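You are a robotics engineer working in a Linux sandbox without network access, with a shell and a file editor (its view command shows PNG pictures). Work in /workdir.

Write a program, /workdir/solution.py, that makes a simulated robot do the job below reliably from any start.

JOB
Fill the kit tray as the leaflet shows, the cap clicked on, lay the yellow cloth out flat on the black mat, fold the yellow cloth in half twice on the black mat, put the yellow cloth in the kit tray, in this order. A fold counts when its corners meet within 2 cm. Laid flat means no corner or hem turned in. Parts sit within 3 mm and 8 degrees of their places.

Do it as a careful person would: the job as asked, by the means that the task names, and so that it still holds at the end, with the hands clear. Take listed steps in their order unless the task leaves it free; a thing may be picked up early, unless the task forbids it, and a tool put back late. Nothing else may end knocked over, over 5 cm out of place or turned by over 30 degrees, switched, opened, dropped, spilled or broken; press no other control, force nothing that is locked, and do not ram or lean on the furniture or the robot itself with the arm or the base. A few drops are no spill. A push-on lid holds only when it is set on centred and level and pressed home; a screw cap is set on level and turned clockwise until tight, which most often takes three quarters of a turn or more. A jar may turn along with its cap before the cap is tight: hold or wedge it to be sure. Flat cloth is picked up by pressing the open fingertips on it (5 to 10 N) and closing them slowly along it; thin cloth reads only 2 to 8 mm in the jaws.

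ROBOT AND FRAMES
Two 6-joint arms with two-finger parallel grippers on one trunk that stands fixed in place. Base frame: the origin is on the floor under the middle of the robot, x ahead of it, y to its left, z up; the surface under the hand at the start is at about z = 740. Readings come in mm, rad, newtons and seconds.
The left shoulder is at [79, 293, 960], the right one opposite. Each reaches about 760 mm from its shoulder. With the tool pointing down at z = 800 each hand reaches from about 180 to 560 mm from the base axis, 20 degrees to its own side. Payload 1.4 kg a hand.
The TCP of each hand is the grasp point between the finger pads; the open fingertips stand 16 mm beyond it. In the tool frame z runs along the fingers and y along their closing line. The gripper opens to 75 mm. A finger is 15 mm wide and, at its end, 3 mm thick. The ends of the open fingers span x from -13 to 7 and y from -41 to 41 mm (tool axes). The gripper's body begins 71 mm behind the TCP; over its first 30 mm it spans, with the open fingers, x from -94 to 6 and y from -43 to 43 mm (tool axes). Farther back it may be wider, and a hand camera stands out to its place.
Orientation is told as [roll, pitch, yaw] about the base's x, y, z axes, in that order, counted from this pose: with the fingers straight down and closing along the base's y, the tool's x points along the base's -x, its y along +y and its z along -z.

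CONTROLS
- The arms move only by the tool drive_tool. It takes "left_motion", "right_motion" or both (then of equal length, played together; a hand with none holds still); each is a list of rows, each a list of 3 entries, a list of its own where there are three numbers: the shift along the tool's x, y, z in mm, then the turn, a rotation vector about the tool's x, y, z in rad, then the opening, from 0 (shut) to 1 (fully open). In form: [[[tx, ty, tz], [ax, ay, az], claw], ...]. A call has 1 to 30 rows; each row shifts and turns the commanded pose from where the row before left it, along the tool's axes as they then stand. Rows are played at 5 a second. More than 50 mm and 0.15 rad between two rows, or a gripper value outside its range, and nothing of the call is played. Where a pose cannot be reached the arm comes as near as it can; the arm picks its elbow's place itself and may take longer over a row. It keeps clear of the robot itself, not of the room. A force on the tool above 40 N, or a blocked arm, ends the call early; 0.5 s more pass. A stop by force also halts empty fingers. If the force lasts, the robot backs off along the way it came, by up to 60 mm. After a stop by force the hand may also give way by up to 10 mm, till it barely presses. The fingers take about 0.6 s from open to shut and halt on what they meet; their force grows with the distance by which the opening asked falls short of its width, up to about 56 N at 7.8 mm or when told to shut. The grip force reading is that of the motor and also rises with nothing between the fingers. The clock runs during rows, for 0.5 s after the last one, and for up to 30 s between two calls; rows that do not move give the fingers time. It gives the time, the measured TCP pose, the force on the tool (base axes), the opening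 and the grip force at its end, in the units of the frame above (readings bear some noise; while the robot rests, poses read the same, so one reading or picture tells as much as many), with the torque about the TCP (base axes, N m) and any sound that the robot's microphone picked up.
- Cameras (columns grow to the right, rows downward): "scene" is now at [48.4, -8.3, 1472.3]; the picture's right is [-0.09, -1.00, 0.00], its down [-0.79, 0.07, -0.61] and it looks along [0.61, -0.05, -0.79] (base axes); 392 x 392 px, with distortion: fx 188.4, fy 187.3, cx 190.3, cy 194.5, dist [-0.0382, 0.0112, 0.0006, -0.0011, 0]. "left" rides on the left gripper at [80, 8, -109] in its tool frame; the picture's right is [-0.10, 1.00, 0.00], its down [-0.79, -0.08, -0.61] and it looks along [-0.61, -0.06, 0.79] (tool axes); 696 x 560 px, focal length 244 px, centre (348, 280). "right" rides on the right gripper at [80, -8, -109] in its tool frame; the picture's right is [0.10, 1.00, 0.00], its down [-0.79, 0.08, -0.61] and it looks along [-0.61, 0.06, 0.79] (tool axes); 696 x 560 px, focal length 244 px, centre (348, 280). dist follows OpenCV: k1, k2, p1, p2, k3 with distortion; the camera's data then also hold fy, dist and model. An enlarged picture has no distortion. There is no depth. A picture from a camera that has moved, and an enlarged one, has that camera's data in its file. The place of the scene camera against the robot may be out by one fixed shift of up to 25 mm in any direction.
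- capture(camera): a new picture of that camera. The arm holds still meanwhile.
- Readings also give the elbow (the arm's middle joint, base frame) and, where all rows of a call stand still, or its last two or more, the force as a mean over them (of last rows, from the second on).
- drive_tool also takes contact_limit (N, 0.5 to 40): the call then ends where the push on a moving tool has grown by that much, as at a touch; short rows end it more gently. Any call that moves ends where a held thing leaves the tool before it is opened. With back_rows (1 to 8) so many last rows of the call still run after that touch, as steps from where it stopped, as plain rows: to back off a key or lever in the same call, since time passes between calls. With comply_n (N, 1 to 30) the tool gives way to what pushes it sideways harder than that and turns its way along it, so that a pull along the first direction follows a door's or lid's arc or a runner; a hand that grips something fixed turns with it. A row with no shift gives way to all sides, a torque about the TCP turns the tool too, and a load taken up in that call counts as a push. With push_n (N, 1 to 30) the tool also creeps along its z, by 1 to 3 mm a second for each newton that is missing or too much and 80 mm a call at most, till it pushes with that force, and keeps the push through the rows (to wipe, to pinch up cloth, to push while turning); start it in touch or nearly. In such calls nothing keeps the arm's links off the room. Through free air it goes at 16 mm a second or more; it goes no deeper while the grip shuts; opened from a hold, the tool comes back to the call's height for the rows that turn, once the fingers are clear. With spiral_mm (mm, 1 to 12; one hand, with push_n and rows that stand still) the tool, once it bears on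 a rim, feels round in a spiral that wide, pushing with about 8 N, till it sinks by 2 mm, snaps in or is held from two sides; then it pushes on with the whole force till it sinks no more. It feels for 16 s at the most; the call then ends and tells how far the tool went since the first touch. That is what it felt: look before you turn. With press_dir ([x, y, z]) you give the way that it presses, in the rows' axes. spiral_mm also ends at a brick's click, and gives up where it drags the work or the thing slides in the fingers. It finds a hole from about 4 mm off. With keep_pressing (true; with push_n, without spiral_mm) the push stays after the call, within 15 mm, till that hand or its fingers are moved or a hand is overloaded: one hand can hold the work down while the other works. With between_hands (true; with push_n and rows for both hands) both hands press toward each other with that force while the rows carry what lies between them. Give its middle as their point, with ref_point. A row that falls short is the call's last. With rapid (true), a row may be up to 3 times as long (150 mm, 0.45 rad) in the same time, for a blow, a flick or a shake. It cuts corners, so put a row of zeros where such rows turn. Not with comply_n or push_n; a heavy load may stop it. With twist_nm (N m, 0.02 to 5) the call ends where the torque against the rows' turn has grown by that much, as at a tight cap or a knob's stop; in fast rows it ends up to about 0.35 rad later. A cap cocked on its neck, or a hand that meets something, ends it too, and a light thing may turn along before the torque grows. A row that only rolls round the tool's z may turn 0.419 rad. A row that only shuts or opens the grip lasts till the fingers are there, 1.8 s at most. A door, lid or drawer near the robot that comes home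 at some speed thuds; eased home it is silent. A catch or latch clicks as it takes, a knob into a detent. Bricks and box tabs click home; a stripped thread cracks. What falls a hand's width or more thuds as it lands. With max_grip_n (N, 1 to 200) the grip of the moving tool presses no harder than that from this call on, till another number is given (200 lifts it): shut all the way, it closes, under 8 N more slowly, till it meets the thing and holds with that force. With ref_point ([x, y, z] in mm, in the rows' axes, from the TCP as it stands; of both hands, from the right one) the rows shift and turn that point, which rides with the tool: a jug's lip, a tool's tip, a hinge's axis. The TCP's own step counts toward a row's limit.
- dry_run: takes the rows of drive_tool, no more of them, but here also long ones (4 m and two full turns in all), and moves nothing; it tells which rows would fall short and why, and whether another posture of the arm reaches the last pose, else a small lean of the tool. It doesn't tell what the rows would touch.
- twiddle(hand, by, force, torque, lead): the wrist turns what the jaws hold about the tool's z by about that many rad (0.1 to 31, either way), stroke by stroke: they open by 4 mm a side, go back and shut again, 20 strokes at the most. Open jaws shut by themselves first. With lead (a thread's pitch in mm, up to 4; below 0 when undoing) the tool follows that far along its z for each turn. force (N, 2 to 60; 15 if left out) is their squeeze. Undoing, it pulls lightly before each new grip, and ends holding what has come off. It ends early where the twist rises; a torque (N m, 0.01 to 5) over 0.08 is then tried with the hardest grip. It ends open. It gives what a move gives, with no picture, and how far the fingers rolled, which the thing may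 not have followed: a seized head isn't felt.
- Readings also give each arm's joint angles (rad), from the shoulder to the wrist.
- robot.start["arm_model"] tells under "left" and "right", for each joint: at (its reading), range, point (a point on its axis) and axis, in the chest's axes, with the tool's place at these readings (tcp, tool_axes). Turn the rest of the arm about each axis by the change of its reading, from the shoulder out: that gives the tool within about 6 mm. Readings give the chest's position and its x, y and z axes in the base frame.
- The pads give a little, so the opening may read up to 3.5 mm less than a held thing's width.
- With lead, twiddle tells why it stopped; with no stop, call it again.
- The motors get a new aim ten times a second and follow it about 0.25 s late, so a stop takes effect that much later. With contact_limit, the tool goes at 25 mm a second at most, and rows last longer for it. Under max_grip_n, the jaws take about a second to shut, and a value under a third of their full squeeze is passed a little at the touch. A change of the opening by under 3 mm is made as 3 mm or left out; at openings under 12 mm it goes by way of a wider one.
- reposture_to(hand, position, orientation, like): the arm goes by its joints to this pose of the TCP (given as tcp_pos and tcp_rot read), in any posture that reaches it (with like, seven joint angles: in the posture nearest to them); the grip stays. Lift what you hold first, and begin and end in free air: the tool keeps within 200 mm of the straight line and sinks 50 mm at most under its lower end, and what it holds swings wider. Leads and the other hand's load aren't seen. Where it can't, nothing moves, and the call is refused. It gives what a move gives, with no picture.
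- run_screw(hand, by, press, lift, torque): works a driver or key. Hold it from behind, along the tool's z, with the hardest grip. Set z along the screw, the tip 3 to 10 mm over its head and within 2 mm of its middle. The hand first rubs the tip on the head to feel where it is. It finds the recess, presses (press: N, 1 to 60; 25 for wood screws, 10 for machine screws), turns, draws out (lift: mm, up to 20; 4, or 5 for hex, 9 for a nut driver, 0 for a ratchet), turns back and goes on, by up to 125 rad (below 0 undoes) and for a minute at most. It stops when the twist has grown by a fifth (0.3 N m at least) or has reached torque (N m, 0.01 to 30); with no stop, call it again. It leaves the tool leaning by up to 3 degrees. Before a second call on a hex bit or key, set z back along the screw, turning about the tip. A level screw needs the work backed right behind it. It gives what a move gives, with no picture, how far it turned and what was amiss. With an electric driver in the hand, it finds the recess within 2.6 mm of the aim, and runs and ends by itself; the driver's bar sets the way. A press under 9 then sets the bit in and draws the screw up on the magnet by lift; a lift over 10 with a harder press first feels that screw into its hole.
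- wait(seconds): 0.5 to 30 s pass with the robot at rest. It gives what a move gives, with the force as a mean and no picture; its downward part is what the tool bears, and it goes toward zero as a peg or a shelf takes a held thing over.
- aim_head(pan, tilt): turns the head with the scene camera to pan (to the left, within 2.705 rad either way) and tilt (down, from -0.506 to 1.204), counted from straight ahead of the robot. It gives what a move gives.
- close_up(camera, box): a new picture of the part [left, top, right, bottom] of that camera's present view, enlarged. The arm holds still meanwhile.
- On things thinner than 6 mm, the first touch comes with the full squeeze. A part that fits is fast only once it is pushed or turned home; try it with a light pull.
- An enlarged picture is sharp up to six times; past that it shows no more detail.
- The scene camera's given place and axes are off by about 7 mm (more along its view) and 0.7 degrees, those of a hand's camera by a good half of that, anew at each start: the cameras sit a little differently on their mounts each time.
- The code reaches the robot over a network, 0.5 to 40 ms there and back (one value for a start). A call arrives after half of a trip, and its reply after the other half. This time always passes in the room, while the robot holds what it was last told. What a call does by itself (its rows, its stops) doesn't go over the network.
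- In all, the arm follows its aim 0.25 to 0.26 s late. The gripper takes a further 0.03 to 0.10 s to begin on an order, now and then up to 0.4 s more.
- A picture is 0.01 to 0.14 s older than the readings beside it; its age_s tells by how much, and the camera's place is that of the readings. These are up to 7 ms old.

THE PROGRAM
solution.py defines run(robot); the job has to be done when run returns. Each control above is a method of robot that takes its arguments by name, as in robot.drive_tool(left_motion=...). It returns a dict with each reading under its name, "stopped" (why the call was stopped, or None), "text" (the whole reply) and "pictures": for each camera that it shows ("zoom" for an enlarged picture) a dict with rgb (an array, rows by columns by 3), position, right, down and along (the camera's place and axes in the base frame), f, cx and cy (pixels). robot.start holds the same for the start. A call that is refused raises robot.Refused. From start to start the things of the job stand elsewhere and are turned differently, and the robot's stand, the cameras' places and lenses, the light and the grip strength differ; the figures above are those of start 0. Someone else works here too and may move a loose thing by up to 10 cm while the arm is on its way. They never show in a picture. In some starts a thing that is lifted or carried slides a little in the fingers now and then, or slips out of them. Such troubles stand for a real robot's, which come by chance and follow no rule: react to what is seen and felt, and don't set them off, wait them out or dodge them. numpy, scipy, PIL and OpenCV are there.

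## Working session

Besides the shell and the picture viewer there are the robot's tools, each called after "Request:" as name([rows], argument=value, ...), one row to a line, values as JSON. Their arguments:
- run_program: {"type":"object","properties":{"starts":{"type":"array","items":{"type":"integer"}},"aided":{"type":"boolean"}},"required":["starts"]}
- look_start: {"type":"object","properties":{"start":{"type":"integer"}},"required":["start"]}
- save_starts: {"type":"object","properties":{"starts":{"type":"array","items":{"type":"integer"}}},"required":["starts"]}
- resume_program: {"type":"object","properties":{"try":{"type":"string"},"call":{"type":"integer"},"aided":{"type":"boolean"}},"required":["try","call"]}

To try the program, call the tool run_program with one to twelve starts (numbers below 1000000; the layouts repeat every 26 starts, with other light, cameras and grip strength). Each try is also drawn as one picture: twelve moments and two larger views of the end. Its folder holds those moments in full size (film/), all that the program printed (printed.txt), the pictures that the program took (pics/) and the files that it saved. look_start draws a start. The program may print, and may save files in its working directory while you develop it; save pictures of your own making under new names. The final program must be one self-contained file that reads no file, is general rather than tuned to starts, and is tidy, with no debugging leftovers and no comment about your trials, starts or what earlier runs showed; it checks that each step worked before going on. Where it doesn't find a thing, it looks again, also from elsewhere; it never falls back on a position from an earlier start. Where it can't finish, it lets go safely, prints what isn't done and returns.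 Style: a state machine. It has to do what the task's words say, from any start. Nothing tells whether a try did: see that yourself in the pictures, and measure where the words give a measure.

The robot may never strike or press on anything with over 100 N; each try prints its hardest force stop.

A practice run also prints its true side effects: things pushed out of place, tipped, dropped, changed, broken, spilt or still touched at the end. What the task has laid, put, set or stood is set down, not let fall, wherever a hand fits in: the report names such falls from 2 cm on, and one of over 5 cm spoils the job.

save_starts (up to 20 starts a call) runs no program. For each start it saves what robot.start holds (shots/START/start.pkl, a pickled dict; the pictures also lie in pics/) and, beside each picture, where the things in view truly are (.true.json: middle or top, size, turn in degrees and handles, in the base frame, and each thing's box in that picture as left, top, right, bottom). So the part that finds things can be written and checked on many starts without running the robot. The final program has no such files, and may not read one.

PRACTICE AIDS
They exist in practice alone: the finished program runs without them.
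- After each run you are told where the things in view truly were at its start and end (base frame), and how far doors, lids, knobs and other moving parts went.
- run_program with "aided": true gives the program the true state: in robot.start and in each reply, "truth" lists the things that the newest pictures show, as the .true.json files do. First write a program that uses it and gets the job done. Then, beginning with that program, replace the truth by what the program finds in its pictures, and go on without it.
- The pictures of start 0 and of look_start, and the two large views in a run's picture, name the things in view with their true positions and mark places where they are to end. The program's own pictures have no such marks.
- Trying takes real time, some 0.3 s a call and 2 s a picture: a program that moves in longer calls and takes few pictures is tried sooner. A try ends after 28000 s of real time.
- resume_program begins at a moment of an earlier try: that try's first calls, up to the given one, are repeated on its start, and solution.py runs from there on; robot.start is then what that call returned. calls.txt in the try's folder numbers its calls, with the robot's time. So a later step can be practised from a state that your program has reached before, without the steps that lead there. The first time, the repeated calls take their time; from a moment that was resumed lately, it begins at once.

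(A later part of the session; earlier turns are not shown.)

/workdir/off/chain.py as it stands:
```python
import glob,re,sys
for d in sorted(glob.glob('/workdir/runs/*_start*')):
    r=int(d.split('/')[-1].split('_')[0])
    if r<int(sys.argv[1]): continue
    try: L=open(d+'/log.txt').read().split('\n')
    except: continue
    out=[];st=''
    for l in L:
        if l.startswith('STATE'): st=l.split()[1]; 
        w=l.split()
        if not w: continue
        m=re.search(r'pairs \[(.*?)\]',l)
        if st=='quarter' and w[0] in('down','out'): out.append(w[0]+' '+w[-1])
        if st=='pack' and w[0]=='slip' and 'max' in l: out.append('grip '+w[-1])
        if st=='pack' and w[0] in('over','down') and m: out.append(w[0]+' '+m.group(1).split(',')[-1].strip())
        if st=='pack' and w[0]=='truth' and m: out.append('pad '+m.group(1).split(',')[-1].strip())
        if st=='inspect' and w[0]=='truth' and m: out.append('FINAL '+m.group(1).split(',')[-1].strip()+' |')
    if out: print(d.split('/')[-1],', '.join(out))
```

Request:
run_program(starts=[174,169,181,172,175,178,179,161,182,186,189,199], aided=true)

```text
start 174: the program ran to its end; ended at 1318 s after 915 calls; force stops 0; side effects: none; picture: runs/177_start174/film.png
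truly, at the start (base frame, mm): screen spray middle [479.0, -299.0, 784.0], turned 132.0 degrees; dust brush middle [386.0, -147.0, 776.0], turned 99.0 degrees; swab tube middle [579.0, -287.0, 773.0], turned 180.0 degrees; spray cap middle [525.0, -182.0, 753.0], turned -20.0 degrees; yellow cloth middle [452.0, 117.0, 758.0], its own corners [[540.0, 176.0, 741.0], [476.0, 121.0, 741.0], [435.0, 14.0, 741.0], [390.0, 172.0, 741.0]], 28% lying open; black mat top [344.0, -111.0, 740.0], turned -135.0 degrees; kit tray top [636.0, 6.0, 744.0], turned -135.0 degrees; face plate middle [258.0, -499.0, 755.0], turned -135.0 degrees; panel rest middle [258.0, -499.0, 746.0], turned -135.0 degrees; thumb nut middle [320.0, -397.0, 745.0], turned -135.0 degrees; thumb nut middle [356.0, -434.0, 745.0], turned -135.0 degrees; thumb nut middle [283.0, -361.0, 745.0], turned -135.0 degrees; thumb nut middle [393.0, -471.0, 745.0], turned -135.0 degrees; encoder knob middle [375.0, -573.0, 747.0], turned -135.0 degrees; encoder knob middle [332.0, -615.0, 747.0], turned -135.0 degrees; terminal case middle [134.0, -622.0, 766.0], turned -135.0 degrees
truly, at the end (base frame, mm): screen spray middle [758.0, 42.0, 787.0], turned 151.0 degrees; dust brush middle [718.0, 85.0, 780.0], turned 63.0 degrees; swab tube middle [679.0, 124.0, 777.0], turned -152.0 degrees; spray cap middle [758.0, 42.0, 823.0], turned 12.0 degrees; yellow cloth middle [356.0, -97.0, 742.0], its own corners [[356.0, 85.0, 741.0], [527.0, -96.0, 741.0], [359.0, -278.0, 743.0], [179.0, -97.0, 741.0]], 98% lying open; black mat top [344.0, -111.0, 740.0], turned -135.0 degrees; kit tray top [632.0, -2.0, 744.0], turned -136.0 degrees; face plate middle [258.0, -499.0, 755.0], turned -135.0 degrees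; terminal case middle [134.0, -622.0, 766.0], turned -135.0 degrees; panel rest middle [258.0, -499.0, 746.0], turned -135.0 degrees; thumb nut middle [283.0, -361.0, 745.0], turned -135.0 degrees; thumb nut middle [320.0, -397.0, 745.0], turned -135.0 degrees; encoder knob middle [332.0, -615.0, 747.0], turned -135.0 degrees; thumb nut middle [356.0, -434.0, 745.0], turned -135.0 degrees; encoder knob middle [375.0, -573.0, 747.0], turned -135.0 degrees; thumb nut middle [393.0, -471.0, 745.0], turned -135.0 degrees

start 169: the program ran to its end; ended at 1238 s after 885 calls; force stops 0; side effects: none; picture: runs/177_start169/film.png
truly, at the start (base frame, mm): screen spray middle [407.0, -13.0, 784.0], turned 120.0 degrees; dust brush middle [551.0, -151.0, 776.0], turned 142.0 degrees; swab tube middle [470.0, -336.0, 773.0], turned 63.0 degrees; spray cap middle [453.0, -243.0, 753.0], turned -48.0 degrees; yellow cloth middle [464.0, 111.0, 759.0], its own corners [[529.0, 198.0, 741.0], [495.0, 108.0, 741.0], [487.0, 7.0, 741.0], [389.0, 159.0, 741.0]], 29% lying open; black mat top [344.0, -111.0, 740.0], turned -135.0 degrees; kit tray top [636.0, 6.0, 744.0], turned -135.0 degrees; face plate middle [258.0, -499.0, 755.0], turned -135.0 degrees; panel rest middle [258.0, -499.0, 746.0], turned -135.0 degrees; thumb nut middle [320.0, -397.0, 745.0], turned -135.0 degrees; thumb nut middle [356.0, -434.0, 745.0], turned -135.0 degrees; thumb nut middle [283.0, -361.0, 745.0], turned -135.0 degrees; thumb nut middle [393.0, -471.0, 745.0], turned -135.0 degrees; encoder knob middle [375.0, -573.0, 747.0], turned -135.0 degrees; encoder knob middle [332.0, -615.0, 747.0], turned -135.0 degrees; terminal case middle [134.0, -622.0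, 766.0], turned -135.0 degrees
truly, at the end (base frame, mm): screen spray middle [763.0, 49.0, 787.0], turned 149.0 degrees; dust brush middle [722.0, 91.0, 780.0], turned 130.0 degrees; swab tube middle [683.0, 131.0, 777.0], turned 75.0 degrees; spray cap middle [763.0, 49.0, 823.0], turned -35.0 degrees; yellow cloth middle [631.0, 2.0, 750.0], its own corners [[670.0, -51.0, 779.0], [660.0, -58.0, 784.0], [650.0, -78.0, 745.0], [651.0, -79.0, 747.0]], 26% lying open; black mat top [344.0, -111.0, 740.0], turned -135.0 degrees; kit tray top [637.0, 4.0, 744.0], turned -136.0 degrees; terminal case middle [134.0, -622.0, 766.0], turned -135.0 degrees; face plate middle [258.0, -499.0, 755.0], turned -135.0 degrees; panel rest middle [258.0, -499.0, 746.0], turned -135.0 degrees; thumb nut middle [283.0, -361.0, 745.0], turned -135.0 degrees; encoder knob middle [332.0, -615.0, 747.0], turned -135.0 degrees; thumb nut middle [320.0, -397.0, 745.0], turned -135.0 degrees; keyboard unit middle [-18.0, -685.0, 745.0], turned -133.0 degrees; thumb nut middle [356.0, -434.0, 745.0], turned -135.0 degrees; encoder knob middle [375.0, -573.0, 747.0], turned -135.0 degrees

start 181: the program ran to its end; ended at 848 s after 568 calls; force stops 0; side effects: none; picture: runs/177_start181/film.png
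truly, at the start (base frame, mm): screen spray middle [405.0, -93.0, 784.0], turned -49.0 degrees; dust brush middle [409.0, -242.0, 776.0], turned 34.0 degrees; swab tube middle [396.0, -345.0, 773.0], turned 160.0 degrees; spray cap middle [625.0, -222.0, 753.0], turned -60.0 degrees; yellow cloth middle [490.0, 186.0, 756.0], its own corners [[579.0, 260.0, 742.0], [522.0, 176.0, 741.0], [499.0, 85.0, 741.0], [429.0, 244.0, 710.0]], 32% lying open; black mat top [344.0, -111.0, 740.0], turned -135.0 degrees; kit tray top [620.0, -12.0, 744.0], turned 46.0 degrees; face plate middle [258.0, -499.0, 755.0], turned -135.0 degrees; panel rest middle [258.0, -499.0, 746.0], turned -135.0 degrees; thumb nut middle [320.0, -397.0, 745.0], turned -135.0 degrees; thumb nut middle [356.0, -434.0, 745.0], turned -135.0 degrees; thumb nut middle [283.0, -361.0, 745.0], turned -135.0 degrees; thumb nut middle [393.0, -471.0, 745.0], turned -135.0 degrees; encoder knob middle [375.0, -573.0, 747.0], turned -135.0 degrees; encoder knob middle [332.0, -615.0, 747.0], turned -135.0 degrees; terminal case middle [134.0, -622.0, 766.0], turned -135.0 degrees
truly, at the end (base frame, mm): screen spray middle [573.0, -1.0, 787.0], turned -12.0 degrees; dust brush middle [630.0, -19.0, 780.0], turned 52.0 degrees; swab tube middle [683.0, -35.0, 777.0], turned -145.0 degrees; spray cap middle [573.0, -1.0, 823.0], turned 12.0 degrees; yellow cloth middle [386.0, -151.0, 744.0], its own corners [[304.0, -176.0, 741.0], [305.0, -172.0, 743.0], [305.0, -176.0, 744.0], [304.0, -162.0, 747.0]], 27% lying open; black mat top [344.0, -111.0, 740.0], turned -135.0 degrees; kit tray top [663.0, 99.0, 744.0], turned 73.0 degrees; face plate middle [258.0, -499.0, 755.0], turned -135.0 degrees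; panel rest middle [258.0, -499.0, 746.0], turned -135.0 degrees; terminal case middle [134.0, -622.0, 766.0], turned -135.0 degrees; thumb nut middle [283.0, -361.0, 745.0], turned -135.0 degrees; thumb nut middle [320.0, -397.0, 745.0], turned -135.0 degrees; thumb nut middle [356.0, -434.0, 745.0], turned -135.0 degrees; encoder knob middle [332.0, -615.0, 747.0], turned -135.0 degrees; encoder knob middle [375.0, -573.0, 747.0], turned -135.0 degrees; thumb nut middle [393.0, -471.0, 745.0], turned -135.0 degrees

start 172: the program ran to its end; ended at 1239 s after 867 calls; force stops 0; side effects: none; picture: runs/177_start172/film.png
truly, at the start (base frame, mm): screen spray middle [545.0, -217.0, 784.0], turned -69.0 degrees; dust brush middle [352.0, -346.0, 776.0], turned -124.0 degrees; swab tube middle [483.0, -255.0, 773.0], turned 131.0 degrees; spray cap middle [406.0, -228.0, 753.0], turned -134.0 degrees; yellow cloth middle [486.0, 100.0, 758.0], its own corners [[581.0, 169.0, 742.0], [512.0, 98.0, 741.0], [483.0, -9.0, 741.0], [422.0, 170.0, 741.0]], 32% lying open; black mat top [309.0, -146.0, 740.0], turned -135.0 degrees; kit tray top [600.0, -29.0, 744.0], turned -135.0 degrees; thumb nut middle [247.0, -396.0, 745.0], turned -135.0 degrees; thumb nut middle [284.0, -433.0, 745.0], turned -135.0 degrees; thumb nut middle [321.0, -470.0, 745.0], turned -135.0 degrees; thumb nut middle [358.0, -506.0, 745.0], turned -135.0 degrees; face plate middle [223.0, -534.0, 755.0], turned -135.0 degrees; panel rest middle [223.0, -534.0, 746.0], turned -135.0 degrees; encoder knob middle [339.0, -608.0, 747.0], turned -135.0 degrees; care kit leaflet middle [754.0, -324.0, 873.0], turned -144.0 degrees; kit tray middle [622.0, -7.0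, 755.0], turned -135.0 degrees
truly, at the end (base frame, mm): screen spray middle [729.0, 13.0, 787.0], turned -39.0 degrees; dust brush middle [687.0, 55.0, 780.0], turned 178.0 degrees; swab tube middle [649.0, 94.0, 777.0], turned 144.0 degrees; spray cap middle [729.0, 13.0, 823.0], turned -123.0 degrees; yellow cloth middle [339.0, -118.0, 742.0], its own corners [[323.0, -297.0, 741.0], [179.0, -116.0, 756.0], [352.0, 60.0, 745.0], [517.0, -134.0, 741.0]], 97% lying open; black mat top [309.0, -146.0, 740.0], turned -135.0 degrees; kit tray top [602.0, -32.0, 744.0], turned -136.0 degrees; face plate middle [223.0, -534.0, 755.0], turned -135.0 degrees; panel rest middle [223.0, -534.0, 746.0], turned -135.0 degrees; terminal case middle [99.0, -658.0, 766.0], turned -135.0 degrees; thumb nut middle [247.0, -396.0, 745.0], turned -135.0 degrees; thumb nut middle [284.0, -433.0, 745.0], turned -135.0 degrees; thumb nut middle [321.0, -470.0, 745.0], turned -135.0 degrees; encoder knob middle [297.0, -651.0, 747.0], turned -135.0 degrees; thumb nut middle [358.0, -506.0, 745.0], turned -135.0 degrees; encoder knob middle [339.0, -608.0, 747.0], turned -135.0 degrees

start 175: the program ran to its end; ended at 876 s after 668 calls; force stops 0; side effects: none; picture: runs/177_start175/film.png
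truly, at the start (base frame, mm): screen spray middle [473.0, -170.0, 784.0], turned 36.0 degrees; dust brush middle [483.0, -234.0, 776.0], turned -74.0 degrees; swab tube middle [318.0, -202.0, 773.0], turned -100.0 degrees; spray cap middle [494.0, -330.0, 753.0], turned 155.0 degrees; yellow cloth middle [518.0, 171.0, 759.0], its own corners [[553.0, 234.0, 741.0], [548.0, 151.0, 741.0], [476.0, 151.0, 810.0], [473.0, 224.0, 742.0]], 20% lying open; black mat top [344.0, -111.0, 740.0], turned -135.0 degrees; kit tray top [609.0, 10.0, 744.0], turned 59.0 degrees; thumb nut middle [283.0, -361.0, 745.0], turned -135.0 degrees; thumb nut middle [320.0, -397.0, 745.0], turned -135.0 degrees; thumb nut middle [356.0, -434.0, 745.0], turned -135.0 degrees; thumb nut middle [393.0, -471.0, 745.0], turned -135.0 degrees; kit tray middle [593.0, -16.0, 755.0], turned 59.0 degrees; face plate middle [258.0, -499.0, 755.0], turned -135.0 degrees; panel rest middle [258.0, -499.0, 746.0], turned -135.0 degrees; encoder knob middle [375.0, -573.0, 747.0], turned -135.0 degrees; care kit leaflet middle [769.0, -325.0, 873.0], turned -137.0 degrees
truly, at the end (base frame, mm): screen spray middle [497.0, -65.0, 787.0], turned 38.0 degrees; dust brush middle [548.0, -95.0, 780.0], turned -59.0 degrees; swab tube middle [595.0, -123.0, 777.0], turned -146.0 degrees; spray cap middle [497.0, -65.0, 823.0], turned -168.0 degrees; yellow cloth middle [600.0, 8.0, 756.0], its own corners [[525.0, -22.0, 753.0], [526.0, -16.0, 762.0], [533.0, -25.0, 745.0], [530.0, -23.0, 747.0]], 24% lying open; black mat top [344.0, -111.0, 740.0], turned -135.0 degrees; kit tray top [606.0, 11.0, 744.0], turned 60.0 degrees; face plate middle [258.0, -499.0, 755.0], turned -135.0 degrees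; panel rest middle [258.0, -499.0, 746.0], turned -135.0 degrees; terminal case middle [134.0, -622.0, 766.0], turned -135.0 degrees; thumb nut middle [283.0, -361.0, 745.0], turned -135.0 degrees; thumb nut middle [320.0, -397.0, 745.0], turned -135.0 degrees; encoder knob middle [332.0, -615.0, 747.0], turned -135.0 degrees; thumb nut middle [356.0, -434.0, 745.0], turned -135.0 degrees; encoder knob middle [375.0, -573.0, 747.0], turned -135.0 degrees; thumb nut middle [393.0, -471.0, 745.0], turned -135.0 degrees

start 178: the program ran to its end; ended at 699 s after 534 calls; force stops 0; side effects: none; picture: runs/177_start178/film.png
truly, at the start (base frame, mm): screen spray middle [590.0, -242.0, 784.0], turned -37.0 degrees; dust brush middle [560.0, -101.0, 776.0], turned -133.0 degrees; swab tube middle [423.0, -211.0, 773.0], turned 34.0 degrees; spray cap middle [349.0, -139.0, 753.0], turned 133.0 degrees; yellow cloth middle [325.0, 54.0, 757.0], its own corners [[301.0, 165.0, 741.0], [338.0, 75.0, 741.0], [399.0, 18.0, 761.0], [236.0, 42.0, 741.0]], 29% lying open; black mat top [372.0, -185.0, 740.0], turned -90.0 degrees; kit tray top [495.0, 104.0, 744.0], turned -90.0 degrees; kit tray middle [495.0, 135.0, 755.0], turned -90.0 degrees; thumb nut middle [505.0, -405.0, 745.0], turned -90.0 degrees; thumb nut middle [557.0, -405.0, 745.0], turned -90.0 degrees; face plate middle [585.0, -520.0, 755.0], turned -90.0 degrees; panel rest middle [585.0, -520.0, 746.0], turned -90.0 degrees; thumb nut middle [609.0, -405.0, 745.0], turned -90.0 degrees
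truly, at the end (base frame, mm): screen spray middle [547.0, 227.0, 787.0], turned 85.0 degrees; dust brush middle [487.0, 227.0, 780.0], turned -81.0 degrees; swab tube middle [432.0, 227.0, 777.0], turned 111.0 degrees; spray cap middle [547.0, 227.0, 823.0], turned -179.0 degrees; yellow cloth middle [488.0, 107.0, 748.0], its own corners [[549.0, 49.0, 749.0], [539.0, 48.0, 750.0], [551.0, 47.0, 745.0], [550.0, 47.0, 747.0]], 27% lying open; black mat top [372.0, -185.0, 740.0], turned -90.0 degrees; kit tray top [491.0, 105.0, 744.0], turned -90.0 degrees

start 179: the program ran to its end; ended at 939 s after 695 calls; force stops 0; side effects: none; picture: runs/177_start179/film.png
truly, at the start (base frame, mm): screen spray middle [567.0, -277.0, 784.0], turned 59.0 degrees; dust brush middle [495.0, -146.0, 776.0], turned 145.0 degrees; swab tube middle [615.0, -99.0, 773.0], turned -67.0 degrees; spray cap middle [529.0, -403.0, 753.0], turned -86.0 degrees; yellow cloth middle [413.0, 120.0, 757.0], its own corners [[423.0, 237.0, 741.0], [435.0, 137.0, 741.0], [498.0, 65.0, 758.0], [335.0, 93.0, 741.0]], 32% lying open; black mat top [472.0, -185.0, 740.0], turned -90.0 degrees; kit tray top [595.0, 104.0, 744.0], turned -90.0 degrees; kit tray middle [595.0, 135.0, 755.0], turned -90.0 degrees; thumb nut middle [605.0, -405.0, 745.0], turned -90.0 degrees
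truly, at the end (base frame, mm): screen spray middle [643.0, 228.0, 787.0], turned 174.0 degrees; dust brush middle [583.0, 226.0, 780.0], turned -156.0 degrees; swab tube middle [528.0, 225.0, 777.0], turned 20.0 degrees; spray cap middle [643.0, 228.0, 823.0], turned 38.0 degrees; yellow cloth middle [457.0, -143.0, 742.0], its own corners [[578.0, -278.0, 741.0], [591.0, -23.0, 745.0], [338.0, -7.0, 741.0], [328.0, -259.0, 750.0]], 100% lying open; black mat top [472.0, -185.0, 740.0], turned -90.0 degrees; kit tray top [589.0, 104.0, 744.0], turned -89.0 degrees

start 161: the program ran to its end; ended at 1387 s after 924 calls; force stops 0; side effects: none; picture: runs/177_start161/film.png
truly, at the start (base frame, mm): screen spray middle [467.0, -119.0, 784.0], turned -111.0 degrees; dust brush middle [565.0, -352.0, 776.0], turned -89.0 degrees; swab tube middle [385.0, -169.0, 773.0], turned -17.0 degrees; spray cap middle [350.0, -273.0, 753.0], turned -135.0 degrees; yellow cloth middle [519.0, 65.0, 756.0], its own corners [[587.0, 171.0, 741.0], [556.0, 87.0, 741.0], [583.0, 16.0, 772.0], [401.0, 45.0, 741.0]], 34% lying open; black mat top [344.0, -182.0, 740.0], turned -135.0 degrees; kit tray top [636.0, -64.0, 744.0], turned -135.0 degrees; thumb nut middle [283.0, -431.0, 745.0], turned -135.0 degrees; thumb nut middle [320.0, -468.0, 745.0], turned -135.0 degrees; thumb nut middle [356.0, -505.0, 745.0], turned -135.0 degrees; thumb nut middle [393.0, -542.0, 745.0], turned -135.0 degrees; face plate middle [258.0, -569.0, 755.0], turned -135.0 degrees; panel rest middle [258.0, -569.0, 746.0], turned -135.0 degrees; kit tray middle [658.0, -43.0, 755.0], turned -135.0 degrees
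truly, at the end (base frame, mm): screen spray middle [762.0, -21.0, 787.0], turned -120.0 degrees; dust brush middle [720.0, 20.0, 780.0], turned -74.0 degrees; swab tube middle [681.0, 59.0, 777.0], turned -58.0 degrees; spray cap middle [762.0, -21.0, 823.0], turned -89.0 degrees; yellow cloth middle [377.0, -156.0, 742.0], its own corners [[380.0, -332.0, 742.0], [206.0, -157.0, 741.0], [374.0, 24.0, 745.0], [553.0, -155.0, 741.0]], 96% lying open; black mat top [344.0, -182.0, 740.0], turned -135.0 degrees; kit tray top [636.0, -68.0, 744.0], turned -135.0 degrees; face plate middle [258.0, -569.0, 755.0], turned -135.0 degrees; panel rest middle [258.0, -569.0, 746.0], turned -135.0 degrees; thumb nut middle [283.0, -431.0, 745.0], turned -135.0 degrees; thumb nut middle [320.0, -468.0, 745.0], turned -135.0 degrees; terminal case middle [134.0, -693.0, 766.0], turned -135.0 degrees; thumb nut middle [356.0, -505.0, 745.0], turned -135.0 degrees; thumb nut middle [393.0, -542.0, 745.0], turned -135.0 degrees; encoder knob middle [332.0, -686.0, 747.0], turned -135.0 degrees; encoder knob middle [375.0, -644.0, 747.0], turned -135.0 degrees

start 182: the program ran to its end; ended at 698 s after 540 calls; force stops 0; side effects: none; picture: runs/177_start182/film.png
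truly, at the start (base frame, mm): screen spray middle [591.0, -108.0, 784.0], turned 45.0 degrees; dust brush middle [651.0, -20.0, 776.0], turned -88.0 degrees; swab tube middle [415.0, -90.0, 773.0], turned 63.0 degrees; spray cap middle [590.0, -185.0, 753.0], turned 167.0 degrees; yellow cloth middle [351.0, 150.0, 757.0], its own corners [[366.0, 262.0, 742.0], [384.0, 178.0, 741.0], [425.0, 74.0, 741.0], [253.0, 154.0, 741.0]], 32% lying open; black mat top [422.0, -135.0, 740.0], turned -90.0 degrees; kit tray top [545.0, 154.0, 744.0], turned -90.0 degrees; kit tray middle [545.0, 185.0, 755.0], turned -90.0 degrees; thumb nut middle [555.0, -355.0, 745.0], turned -90.0 degrees; thumb nut middle [607.0, -355.0, 745.0], turned -90.0 degrees; face plate middle [635.0, -470.0, 755.0], turned -90.0 degrees; panel rest middle [635.0, -470.0, 746.0], turned -90.0 degrees; thumb nut middle [659.0, -355.0, 745.0], turned -90.0 degrees
truly, at the end (base frame, mm): screen spray middle [597.0, 273.0, 787.0], turned 123.0 degrees; dust brush middle [537.0, 273.0, 780.0], turned -4.0 degrees; swab tube middle [481.0, 273.0, 777.0], turned 131.0 degrees; spray cap middle [597.0, 273.0, 823.0], turned -165.0 degrees; yellow cloth middle [550.0, 158.0, 749.0], its own corners [[618.0, 101.0, 746.0], [609.0, 97.0, 749.0], [611.0, 110.0, 750.0], [611.0, 99.0, 745.0]], 26% lying open; black mat top [422.0, -135.0, 740.0], turned -90.0 degrees; kit tray top [540.0, 151.0, 744.0], turned -90.0 degrees

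start 186: the program ran to its end; ended at 1043 s after 696 calls; force stops 0; side effects: none; picture: runs/177_start186/film.png
truly, at the start (base frame, mm): screen spray middle [440.0, 189.0, 784.0], turned 10.0 degrees; dust brush middle [627.0, -40.0, 776.0], turned -26.0 degrees; swab tube middle [621.0, 192.0, 773.0], turned 64.0 degrees; spray cap middle [448.0, 21.0, 753.0], turned 166.0 degrees; yellow cloth middle [371.0, 444.0, 761.0], its own corners [[367.0, 542.0, 742.0], [368.0, 466.0, 741.0], [448.0, 373.0, 741.0], [295.0, 443.0, 741.0]], 29% lying open; black mat top [422.0, 115.0, 740.0], turned -90.0 degrees; terminal case middle [635.0, -395.0, 766.0], turned -90.0 degrees; keyboard unit middle [572.0, -547.0, 745.0], turned -88.0 degrees; kit tray middle [545.0, 435.0, 755.0], turned -90.0 degrees; face plate middle [635.0, -220.0, 755.0], turned -90.0 degrees; thumb nut middle [555.0, -105.0, 745.0], turned -90.0 degrees; panel rest middle [635.0, -220.0, 746.0], turned -90.0 degrees
truly, at the end (base frame, mm): screen spray middle [598.0, 528.0, 787.0], turned 74.0 degrees; dust brush middle [539.0, 526.0, 780.0], turned 33.0 degrees; swab tube middle [483.0, 524.0, 777.0], turned 105.0 degrees; spray cap middle [598.0, 528.0, 823.0], turned -133.0 degrees; yellow cloth middle [487.0, 127.0, 746.0], its own corners [[475.0, 248.0, 759.0], [550.0, 89.0, 741.0], [557.0, -6.0, 741.0], [542.0, 250.0, 744.0]], 44% lying open; black mat top [422.0, 115.0, 740.0], turned -90.0 degrees; kit tray top [546.0, 404.0, 744.0], turned -88.0 degrees

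start 189: the program ran to its end; ended at 943 s after 655 calls; force stops 0; side effects: none; picture: runs/177_start189/film.png
truly, at the start (base frame, mm): screen spray middle [343.0, -36.0, 784.0], turned -169.0 degrees; dust brush middle [458.0, -394.0, 776.0], turned -154.0 degrees; swab tube middle [561.0, -321.0, 773.0], turned -90.0 degrees; spray cap middle [638.0, -266.0, 753.0], turned 62.0 degrees; yellow cloth middle [308.0, 97.0, 757.0], its own corners [[338.0, 202.0, 741.0], [330.0, 124.0, 741.0], [381.0, 16.0, 752.0], [203.0, 104.0, 741.0]], 33% lying open; black mat top [372.0, -185.0, 740.0], turned -90.0 degrees; kit tray top [495.0, 104.0, 744.0], turned -90.0 degrees; kit tray middle [495.0, 135.0, 755.0], turned -90.0 degrees; thumb nut middle [505.0, -405.0, 745.0], turned -90.0 degrees
truly, at the end (base frame, mm): screen spray middle [548.0, 226.0, 787.0], turned -57.0 degrees; dust brush middle [490.0, 226.0, 780.0], turned -56.0 degrees; swab tube middle [434.0, 225.0, 777.0], turned 14.0 degrees; spray cap middle [548.0, 226.0, 823.0], turned 139.0 degrees; yellow cloth middle [494.0, 108.0, 749.0], its own corners [[538.0, 43.0, 751.0], [558.0, 48.0, 745.0], [560.0, 46.0, 747.0], [544.0, 44.0, 750.0]], 26% lying open; black mat top [372.0, -185.0, 740.0], turned -90.0 degrees; kit tray top [494.0, 104.0, 744.0], turned -90.0 degrees

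start 199: the program ran to its end; ended at 620 s after 477 calls; force stops 0; side effects: none; picture: runs/177_start199/film.png
truly, at the start (base frame, mm): screen spray middle [667.0, 347.0, 784.0], turned -114.0 degrees; dust brush middle [595.0, 169.0, 776.0], turned -62.0 degrees; swab tube middle [460.0, -7.0, 773.0], turned -99.0 degrees; spray cap middle [569.0, 325.0, 753.0], turned -84.0 degrees; yellow cloth middle [308.0, 519.0, 759.0], its own corners [[339.0, 642.0, 743.0], [315.0, 533.0, 741.0], [382.0, 456.0, 741.0], [211.0, 513.0, 741.0]], 31% lying open; black mat top [372.0, 215.0, 740.0], turned -90.0 degrees; kit tray top [495.0, 504.0, 744.0], turned -90.0 degrees; keyboard unit middle [522.0, -447.0, 745.0], turned -88.0 degrees; terminal case middle [585.0, -295.0, 766.0], turned -90.0 degrees; kit tray middle [495.0, 535.0, 755.0], turned -90.0 degrees; display unit middle [612.0, -447.0, 744.0], turned -92.0 degrees; cell cradle middle [535.0, -570.0, 744.0], turned -90.0 degrees; face plate middle [585.0, -120.0, 755.0], turned -90.0 degrees; panel rest middle [585.0, -120.0, 746.0], turned -90.0 degrees; thumb nut middle [505.0, -5.0, 745.0], turned -90.0 degrees
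truly, at the end (base frame, mm): screen spray middle [551.0, 628.0, 787.0], turned -49.0 degrees; dust brush middle [493.0, 628.0, 780.0], turned -33.0 degrees; swab tube middle [437.0, 627.0, 777.0], turned 14.0 degrees; spray cap middle [551.0, 628.0, 823.0], turned -47.0 degrees; yellow cloth middle [491.0, 489.0, 752.0], its own corners [[443.0, 559.0, 753.0], [441.0, 557.0, 748.0], [442.0, 560.0, 746.0], [437.0, 542.0, 750.0]], 25% lying open; black mat top [372.0, 215.0, 740.0], turned -90.0 degrees; kit tray top [497.0, 506.0, 744.0], turned -89.0 degrees; kit tray middle [497.0, 537.0, 755.0], turned -89.0 degrees
```

```bash
cd /workdir && ls runs | tail -14 && cat cl.sh && cat dev/params.txt && python3 off/chain.py 177 2>&1 | head -60
```

```text
176_start189
176_start199
177_start161
177_start169
177_start172
177_start174
177_start175
177_start178
177_start179
177_start181
177_start182
177_start186
177_start189
177_start199
#!/bin/bash
# cloth logs and pictures of the last N runs
cd /workdir; ds=$(ls -d runs/* | tail -$1); for d in $ds; do echo "== $d"; grep -E "^TROUBLE" $d/log.txt | sort | uniq -c; (grep -q "PARTS DONE" $d/log.txt && sed -n '/PARTS DONE/,$p' $d/log.txt || cat $d/log.txt) | grep -E "${2:-.}" | sed 's/np.float64//g; s/array//g; s/, /,/g' | cut -c1-${5:-200}; done
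python3 - $ds <<P
import sys, glob, cv2, numpy as np
h, cols = ${4:-190}, ${3:-8}; rows = []
for d in sys.argv[1:]:
    ims = []
    for f in sorted(glob.glob(d + '/s[0-9]*.png')):
        im = cv2.imread(f); im = cv2.resize(im, (h, h), interpolation=cv2.INTER_AREA); cv2.putText(im, d.split('start')[-1] + ' ' + f.split('/s')[-1][:-4], (2, 12), 0, .42, (0, 0, 255), 1, cv2.LINE_AA); ims.append(im)
    for i in range(0, len(ims), cols): r = ims[i:i + cols]; rows.append(np.hstack(r + [np.zeros((h, h, 3), np.uint8)] * (cols - len(r))))
cv2.imwrite('view/a.png', np.vstack(rows) if rows else np.zeros((9, 9, 3), np.uint8))
P
max=14, tmax=1500, pmax=1000
177_start169 down 22, out 22, pad 22, pad 23, grip 66, pad 31, grip 70, pad 29, grip 49, pad 27, grip 67, pad 47, grip 63, pad 52, grip 67, over 69, down 71, FINAL 48 |
177_start172 down 35, out 28, pad 28, pad 28, grip 32, over 32, down 31, FINAL 28 |
177_start175 down 26, out 28, pad 28, pad 28, pad 29, grip 32, over 32, down 32, FINAL 20 |
177_start178 down 21, out 15, pad 15, pad 16, grip 27, over 26, down 25, FINAL 13 |
177_start181 down 22, out 14, pad 14, pad 14, pad 15, pad 16, pad 15, pad 15, pad 15, pad 15, pad 15
177_start182 down 20, out 19, pad 19, pad 22, grip 20, over 25, down 21, FINAL 13 |
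177_start186 down 29, out 28, pad 28, pad 31, grip 46, pad 40
177_start189 down 20, out 19, pad 19, pad 23, grip 28, over 26, down 27, FINAL 23 |
177_start199 down 19, out 13, pad 13, pad 17, grip 20, over 17, down 18, FINAL 19 |
```

```bash
cd /workdir && for s in 174 161 179; do d=runs/177_start$s; echo "== $d"; sed -n '/PARTS DONE/,$p' $d/log.txt | sed 's/np.float64//g; s/array//g; s/, /,/g' | cut -c1-170 | head -70; done
```

```text
== runs/177_start174
PARTS DONE at call 458
STATE flatten 510.6 33 673
  truth [[-64,342,1],[-71,257,1],[-24,153,1],[-168,233,1]] top 59.0 open 0.28 pairs [84,100,115,150,164,193]
#1 call 462 area 15432 sides [ 15. 184. 131. 240.] diag [193. 239.] nicks [ 0.4  1.1  1.4 32.9] bulge 30.9
STATE lay_out 511.5 42 684
   grab ((0.42),191,[-63,341],[-26,153]) cpu 42
   unmoved 26 482
   take left [ 14. -19.] 0.0
   take right [-15.   1.] 0.0
   gaps 2.9 2.5 width 138 span 154 turn 0.2 lane [ 0. 20.] -0.77 (1,312) 30 COMBS [42.0,42.0]
STATE flatten 578.2 44 859
  truth [[78,124,1],[-29,26,3],[161,-89,1],[-42,-21,1]] top 41.0 open 0.43 pairs [49,145,189,215,222,228]
#2 call 502 area 26706 sides [148. 137. 129. 244.] diag [237. 222.] nicks [ 2.5  4.6 21.6  0.3] bulge 49.8
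STATE lay_out 586.4 44 867
   grab ((0.62),202,[90,131],[-43,-22]) cpu 46
   unmoved 72 242
   take left [ 0. -6.] 0.0
   take right [11. 10.] 0.0
   take right [5. 3.] 0.3
   take right [  8. -10.] -0.3
   gaps 1.7 2.1 width 110 span 134 turn 0.74 lane [ 0. 20.] -0.77 (-1,330) 0.0  [42.0,62.0]
STATE flatten 665.0 48 1100
  truth [[-101,135,5],[62,137,2],[109,-71,1],[-141,-47,1]] top 32.0 open 0.83 pairs [163,186,213,251,274,294]
#3 call 554 area 54359 sides [205. 219. 253. 260.] diag [327. 332.] nicks [27.3  5.2  3.4 10.2] bulge 13.1
STATE lay_out 669.9 48 1105
   grab ((0.61),250,[-141,-47],[108,-70]) cpu 48
   unmoved 1 327
   take left [-6.  3.] 0.0
   take right [-6. -9.] 0.0
   gaps 2.3 2.3 width 158 span 158 turn -1.43 lane [ 0. 20.] -0.77 (-1,330) 0.0  [42.0,42.0]
STATE flatten 721.7 50 1239
   peek 91 [198.6 -96.2] True
  truth [[110,157,1],[103,-68,1],[-128,-114,1],[-117,83,1]] top 25.0 open 0.93 pairs [198,225,236,239,268,361]
#4 call 591 area 60513 sides [249. 215. 261. 262.] diag [369. 325.] nicks [13.   0.9  1.7 22.2] bulge 8.9
STATE lay_out 734.6 51 1250
   grab ((0.23),253,[107,155],[88,-97]) cpu 51
   unmoved 22 851
   take left [3. 0.] 0.0
   take right [  9. -10.] 0.0
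   gaps 2.1 2.1 width 153 span 154 turn -0.02 lane [ 0. 20.] -0.77 (1,312) 30 COMBS [42.0,42.0]
STATE flatten 789.5 53 1381
   peek 45 [ 198.97 -131.77] True
  truth [[136,151,1],[140,-91,1],[-93,-127,1],[-103,82,1]] top 16.0 open 0.97 pairs [209,235,241,249,298,360]
#5 call 633 area 62546 sides [260. 230. 247. 259.] diag [364. 339.] nicks [ 3.9  9.   0.4 10.1] bulge 6.0
STATE smooth 811.1 54 1400
   stroke ((0.0),[(([-101.,  91.]),([21.,38.])),(([140.,-86.]),([-24., 13.]))])
   unmoved 0 689
STATE flatten 825.6 54 1423
   peek 38 [198.82 -83.44] True
  truth [[134,145,1],[111,-90,1],[-127,-88,1],[-118,131,1]] top 16.0 open 0.95 pairs [219,236,238,252,318,350]
#6 call 652 area 61629 sides [252. 233. 247. 251.] diag [348. 347.] nicks [ 2.1  1.3  0.9 10. ] bulge 4.2
STATE smooth 847.1 55 1438
   stroke False
STATE lay_out 847.1 55 1438
   grab ((0.59),249,[-119,144],[130,145]) cpu 55
   unmoved 0 834
   take left [-1. 10.] 0.0
   take right [12. 17.] 0.0
   gaps 2.1 2.3 width 155 span 155 turn -1.67 lane [ 0. 20.] -0.77 (1,312) 30 COMBS [42.0,42.0]
STATE flatten 902.8 57 1577
  truth [[103,-54,1],[-125,-56,1],[-76,193,1],[161,146,1]] top 22.0 open 0.94 pairs [208,228,241,254,305,350]
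#7 call 687 area 60928 sides [249. 256. 237. 246.] diag [361. 337.] nicks [14.2  0.3  1.3 19.7] bulge 40.0
STATE lay_out 911.2 57 1586
   grab ((0.58),252,[-76,190],[-125,-57]) cpu 57
   unmoved 0 280
   take left [2. 3.] 0.0
   take right [-6. 15.] 0.0
   gaps 2.3 2.3 width 154 span 154 turn 0.29 lane [ 0. 20.] -0.77 (-1,330) 0.0  [42.0,42.0]
STATE flatten 961.8 59 1702
   peek 78 [198.63 -96.92] True
== runs/177_start161
PARTS DONE at call 408
STATE flatten 443.1 25 565
  truth [[-76,423,1],[-40,340,1],[30,308,20],[-122,199,1]] top 50.0 open 0.35 pairs [80,90,158,163,189,229]
#1 call 412 area 21321 sides [358. 293. 148.  71.] diag [153. 292.] nicks [71.8 69.1  3.3 13.2] bulge 144.5
STATE lay_out 444.1 31 574
   grab ((0.54),223,[-40,405],[-122,198]) best ((0.57),198,[38,316],[-122,198]) cpu 31
   unmoved 0 181
   take left [2. 7.] 0.0
   take right [ 0. 16.] 0.0
   gaps 3.0 2.8 width 137 span 154 turn 0.33 lane [-0. 38.] -0.77 (-1,330) 0.0  [42.0,42.0]
STATE flatten 511.9 33 760
   peek 111 [ 232.47 -131.08] True
  truth [[-146,174,11],[57,186,1],[107,-57,1],[-142,-71,1]] top 17.0 open 0.88 pairs [204,246,248,249,326,342]
#2 call 453 area 56617 sides [211. 226. 261. 249.] diag [341. 326.] nicks [ 5.4  1.5 15.6  1.9] bulge 27.2
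STATE lay_out 525.7 34 775
   grab ((0.61),238,[63,179],[105,-56]) best ((0.66),247,[-142,-67],[105,-56]) cpu 35
   unmoved 0 720
   take left [8. 4.] 0.0
   take right [17.  2.] 0.0
   gaps 2.3 2.1 width 145 span 154 turn -0.25 lane [-0. 38.] -0.77 (1,312) 0 COMBS [42.0,42.0]
STATE flatten 582.3 37 914
   peek 29 [ 232.04 -183.45] True
  truth [[-105,166,3],[127,172,1],[142,-80,7],[-91,-86,1]] top 17.0 open 0.92 pairs [232,233,252,252,337,349]
#3 call 498 area 59241 sides [240. 247. 244. 231.] diag [339. 341.] nicks [1.2 0.7 4.  0.9] bulge 14.6
STATE lay_out 608.8 38 936
   grab ((0.63),251,[-103,166],[-90,-85]) cpu 38
   unmoved 0 668
   take left [1. 6.] 0.0
   take right [-10.  18.] 0.0
   gaps 2.3 2.1 width 150 span 154 turn 0.06 lane [-0. 38.] -0.77 (-1,330) 0.0  [42.0,42.0]
STATE flatten 666.4 40 1067
   peek 72 [ 232.29 -149.95] True
  truth [[-115,103,1],[116,160,1],[120,-93,6],[-106,-85,1]] top 23.0 open 0.88 pairs [188,226,238,253,305,330]
#4 call 537 area 57845 sides [252. 192. 250. 270.] diag [343. 335.] nicks [13.1  0.6  7.4  3.2] bulge 14.3
STATE lay_out 688.2 41 1087
   grab ((0.51),247,[116,157],[122,-91]) cpu 42
   unmoved 62 739
   take left [ -9. -13.] 0.0
   take right [ 13. -12.] 0.0
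   gaps 2.1 2.3 width 134 span 154 turn -0.13 lane [-0. 38.] -0.77 (1,312) 0 COMBS [42.0,42.0]
STATE flatten 744.6 44 1221
   peek 61 [ 232.23 -163.15] True
  truth [[-118,108,1],[110,104,1],[137,-79,5],[-115,-82,1]] top 24.0 open 0.83 pairs [185,190,228,252,291,317]
#5 call 576 area 54226 sides [243. 219. 257. 205.] diag [321. 334.] nicks [1.2 0.6 1.6 0.1] bulge 7.0
STATE lay_out 762.6 44 1238
   grab ((0.57),253,[-116,137],[137,129]) cpu 45
   unmoved 0 768
   take left [0. 7.] 0.0
   take right [ 4. 13.] 0.0
   gaps 3.0 2.1 width 156 span 156 turn -1.58 lane [-0. 38.] -0.77 (1,312) 0 COMBS [42.0,42.0]
STATE flatten 827.5 46 1406
  truth [[110,168,1],[142,-59,1],[-69,-98,5],[-82,151,1]] top 14.0 open 0.88 pairs [192,214,229,250,307,320]
#6 call 616 area 57017 sides [212. 255. 230. 247.] diag [339. 330.] nicks [1.3 0.9 2.5 3.6] bulge 9.0
STATE lay_out 836.8 46 1414
   grab ((0.48),250,[-82,151],[-67,-98]) cpu 47
   unmoved 0 638
   take left [2. 3.] 0.0
   take right [-9. 10.] 0.0
   gaps 2.3 1.8 width 156 span 156 turn 0.04 lane [-0. 38.] -0.77 (-1,330) 0.0  [42.0,42.0]
STATE flatten 893.2 48 1539
   peek 81 [ 232.18 -154.08] True
  truth [[57,175,1],[96,-45,1],[-124,-79,8],[-129,173,5]] top 15.0 open 0.87 pairs [186,223,223,252,312,313]
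#7 call 657 area 56721 sides [211. 254. 234. 247.] diag [332. 338.] nicks [1.4 0.2 2.8 9.2] bulge 9.0
STATE lay_out 907.1 49 1552
   grab ((0.21),216,[-128,172],[89,177]) cpu 49
   unmoved 0 759
   take left [0. 6.] 0.0
   take right [-2. 13.] 0.0
   gaps 2.3 2.1 width 139 span 154 turn -1.62 lane [-0. 38.] -0.77 (1,312) 0 COMBS [42.0,42.0]
STATE flatten 966.5 51 1691
== runs/177_start179
PARTS DONE at call 344
STATE flatten 383.4 25 476
  truth [[-49,422,1],[-37,322,1],[23,247,16],[-137,278,1]] top 59.0 open 0.32 pairs [97,101,109,164,169,190]
#1 call 348 area 19625 sides [246. 226. 143.   3.] diag [142. 244.] nicks [18.  17.5 12.7 15.8] bulge 189.4
STATE lay_out 384.3 34 488
   grab ((0.33),180,[-48,422],[-152,275]) best ((0.52),155,[5,397],[33,244]) cpu 34
   unmoved 2 139
   no spot left None
TROUBLE the cloth was not held by its corners
STATE survey 404.2 35 504
   stands spray 941 4368 0
   stands brush 502 2254 0
   stands tube 907 3598 0
STATE flatten 404.9 35 506
  truth [[-49,422,1],[-37,322,1],[23,246,16],[-137,278,1]] top 59.0 open 0.32 pairs [98,101,109,164,169,191]
#2 call 360 area 19622 sides [246. 226. 143.   3.] diag [142. 243.] nicks [18.3 17.  13.  15.9] bulge 189.1
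STATE lay_out 405.8 35 508
   grab ((0.18),195,[-49,422],[33,245]) best ((0.29),154,[6,397],[33,245]) cpu 35
   unmoved 19 603
   take left [-18. -49.] 0.0
   take right [ -3. -15.] 0.0
   gaps 3.4 1.7 width 107 span 154 turn -0.49 lane [-20.  38.] 0.0 (1,292) 0 COMBS [42.0,42.0]
STATE flatten 464.9 37 704
  truth [[104,194,31],[-63,111,14],[79,-92,1],[-5,92,2]] top 37.0 open 0.48 pairs [62,152,187,202,248,289]
#3 call 396 area 30078 sides [202. 263.  21. 284.] diag [299. 262.] nicks [13.4 24.2  1.4  1.7] bulge 37.9
STATE lay_out 473.0 38 713
   grab ((0.36),236,[-61,101],[78,-89]) cpu 38
   unmoved 0 0
   take left [-4.  6.] 0.0
   take right [-39.  -8.] 0.0
   gaps 1.7 2.2 width 143 span 154 turn -0.35 lane [-20.  38.] 0.0 (-1,330) 0.0  [42.0,42.0]
STATE flatten 535.1 40 858
  truth [[105,160,1],[-144,178,13],[-155,-71,3],[62,32,2]] top 33.0 open 0.83 pairs [135,240,249,250,253,348]
#4 call 440 area 54142 sides [254. 255. 257. 172.] diag [352. 306.] nicks [0.8 7.  2.9 1.1] bulge 8.9
STATE lay_out 541.6 40 865
   grab ((0.66),242,[-140,177],[102,159]) best ((0.66),242,[102,159],[-140,177]) cpu 41
   unmoved 0 718
   take left [-9.  1.] 0.0
   take right [-5. 22.] 0.0
   gaps 2.2 2.2 width 154 span 154 turn -1.64 lane [-20.  38.] 0.0 (1,292) 0 COMBS [42.0,42.0]
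STATE flatten 598.2 43 988
  truth [[98,-97,1],[137,153,6],[-113,196,1],[-141,-51,11]] top 11.0 open 0.99 pairs [244,249,253,254,345,361]
#5 call 476 area 64617 sides [254. 249. 251. 252.] diag [356. 356.] nicks [0.5 0.3 8.9 0.1] bulge 4.3
STATE smooth 606.2 43 995
   stroke ((0.3),[(([121.,144.]),([-28.,  7.])),(([-135., -42.]),([  2.,-33.]))])
   unmoved 0 737
STATE flatten 624.0 43 1019
  truth [[114,-90,1],[112,162,6],[-140,167,1],[-140,-85,10]] top 10.0 open 0.99 pairs [252,252,252,254,353,361]
#6 call 493 area 65837 sides [252. 254. 257. 253.] diag [361. 357.] nicks [0.6 0.  6.6 0.4] bulge 2.9
STATE smooth 631.8 44 1028
   stroke ((0.26),[(([ 97.,151.]),([-4., 0.])),(([-131., -76.]),([-2., 1.]))])
   unmoved 0 712
STATE flatten 651.4 44 1051
  truth [[114,-90,1],[113,161,6],[-140,167,1],[-140,-85,10]] top 10.0 open 0.99 pairs [251,252,253,254,353,361]
#7 call 513 area 65870 sides [254. 254. 256. 252.] diag [361. 357.] nicks [0.5 0.1 7.2 0.2] bulge 3.0
STATE smooth 659.3 44 1058
   stroke ((0.3),[(([ 99.,149.]),([-6., 1.])),(([-130., -75.]),([-3., 0.]))])
   unmoved 0 785
STATE flatten 678.7 45 1082
  truth [[113,-90,1],[110,162,6],[-140,167,1],[-141,-85,10]] top 10.0 open 0.99 pairs [250,252,252,254,352,361]
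#8 call 533 area 65532 sides [251. 254. 257. 251.] diag [359. 357.] nicks [0.2 0.1 6.6 0.5] bulge 2.8
STATE smooth 686.5 45 1090
   stroke ((0.26),[(([ 96.,149.]),([-3., 2.])),(([-131., -75.]),([-2., 0.]))])
   unmoved 0 714
STATE flatten 704.6 45 1111
  truth [[113,-90,1],[110,162,6],[-140,167,1],[-141,-85,10]] top 10.0 open 0.99 pairs [250,252,252,254,352,361]
#9 call 551 area 65531 sides [250. 253. 257. 252.] diag [359. 357.] nicks [0.1 0.2 6.2 0.6] bulge 3.1
STATE lay_out 712.9 46 1120
   grab ((0.62),248,[112,161],[111,-87]) best ((0.63),252,[-140,166],[112,161]) cpu 46
   unmoved 0 782
```

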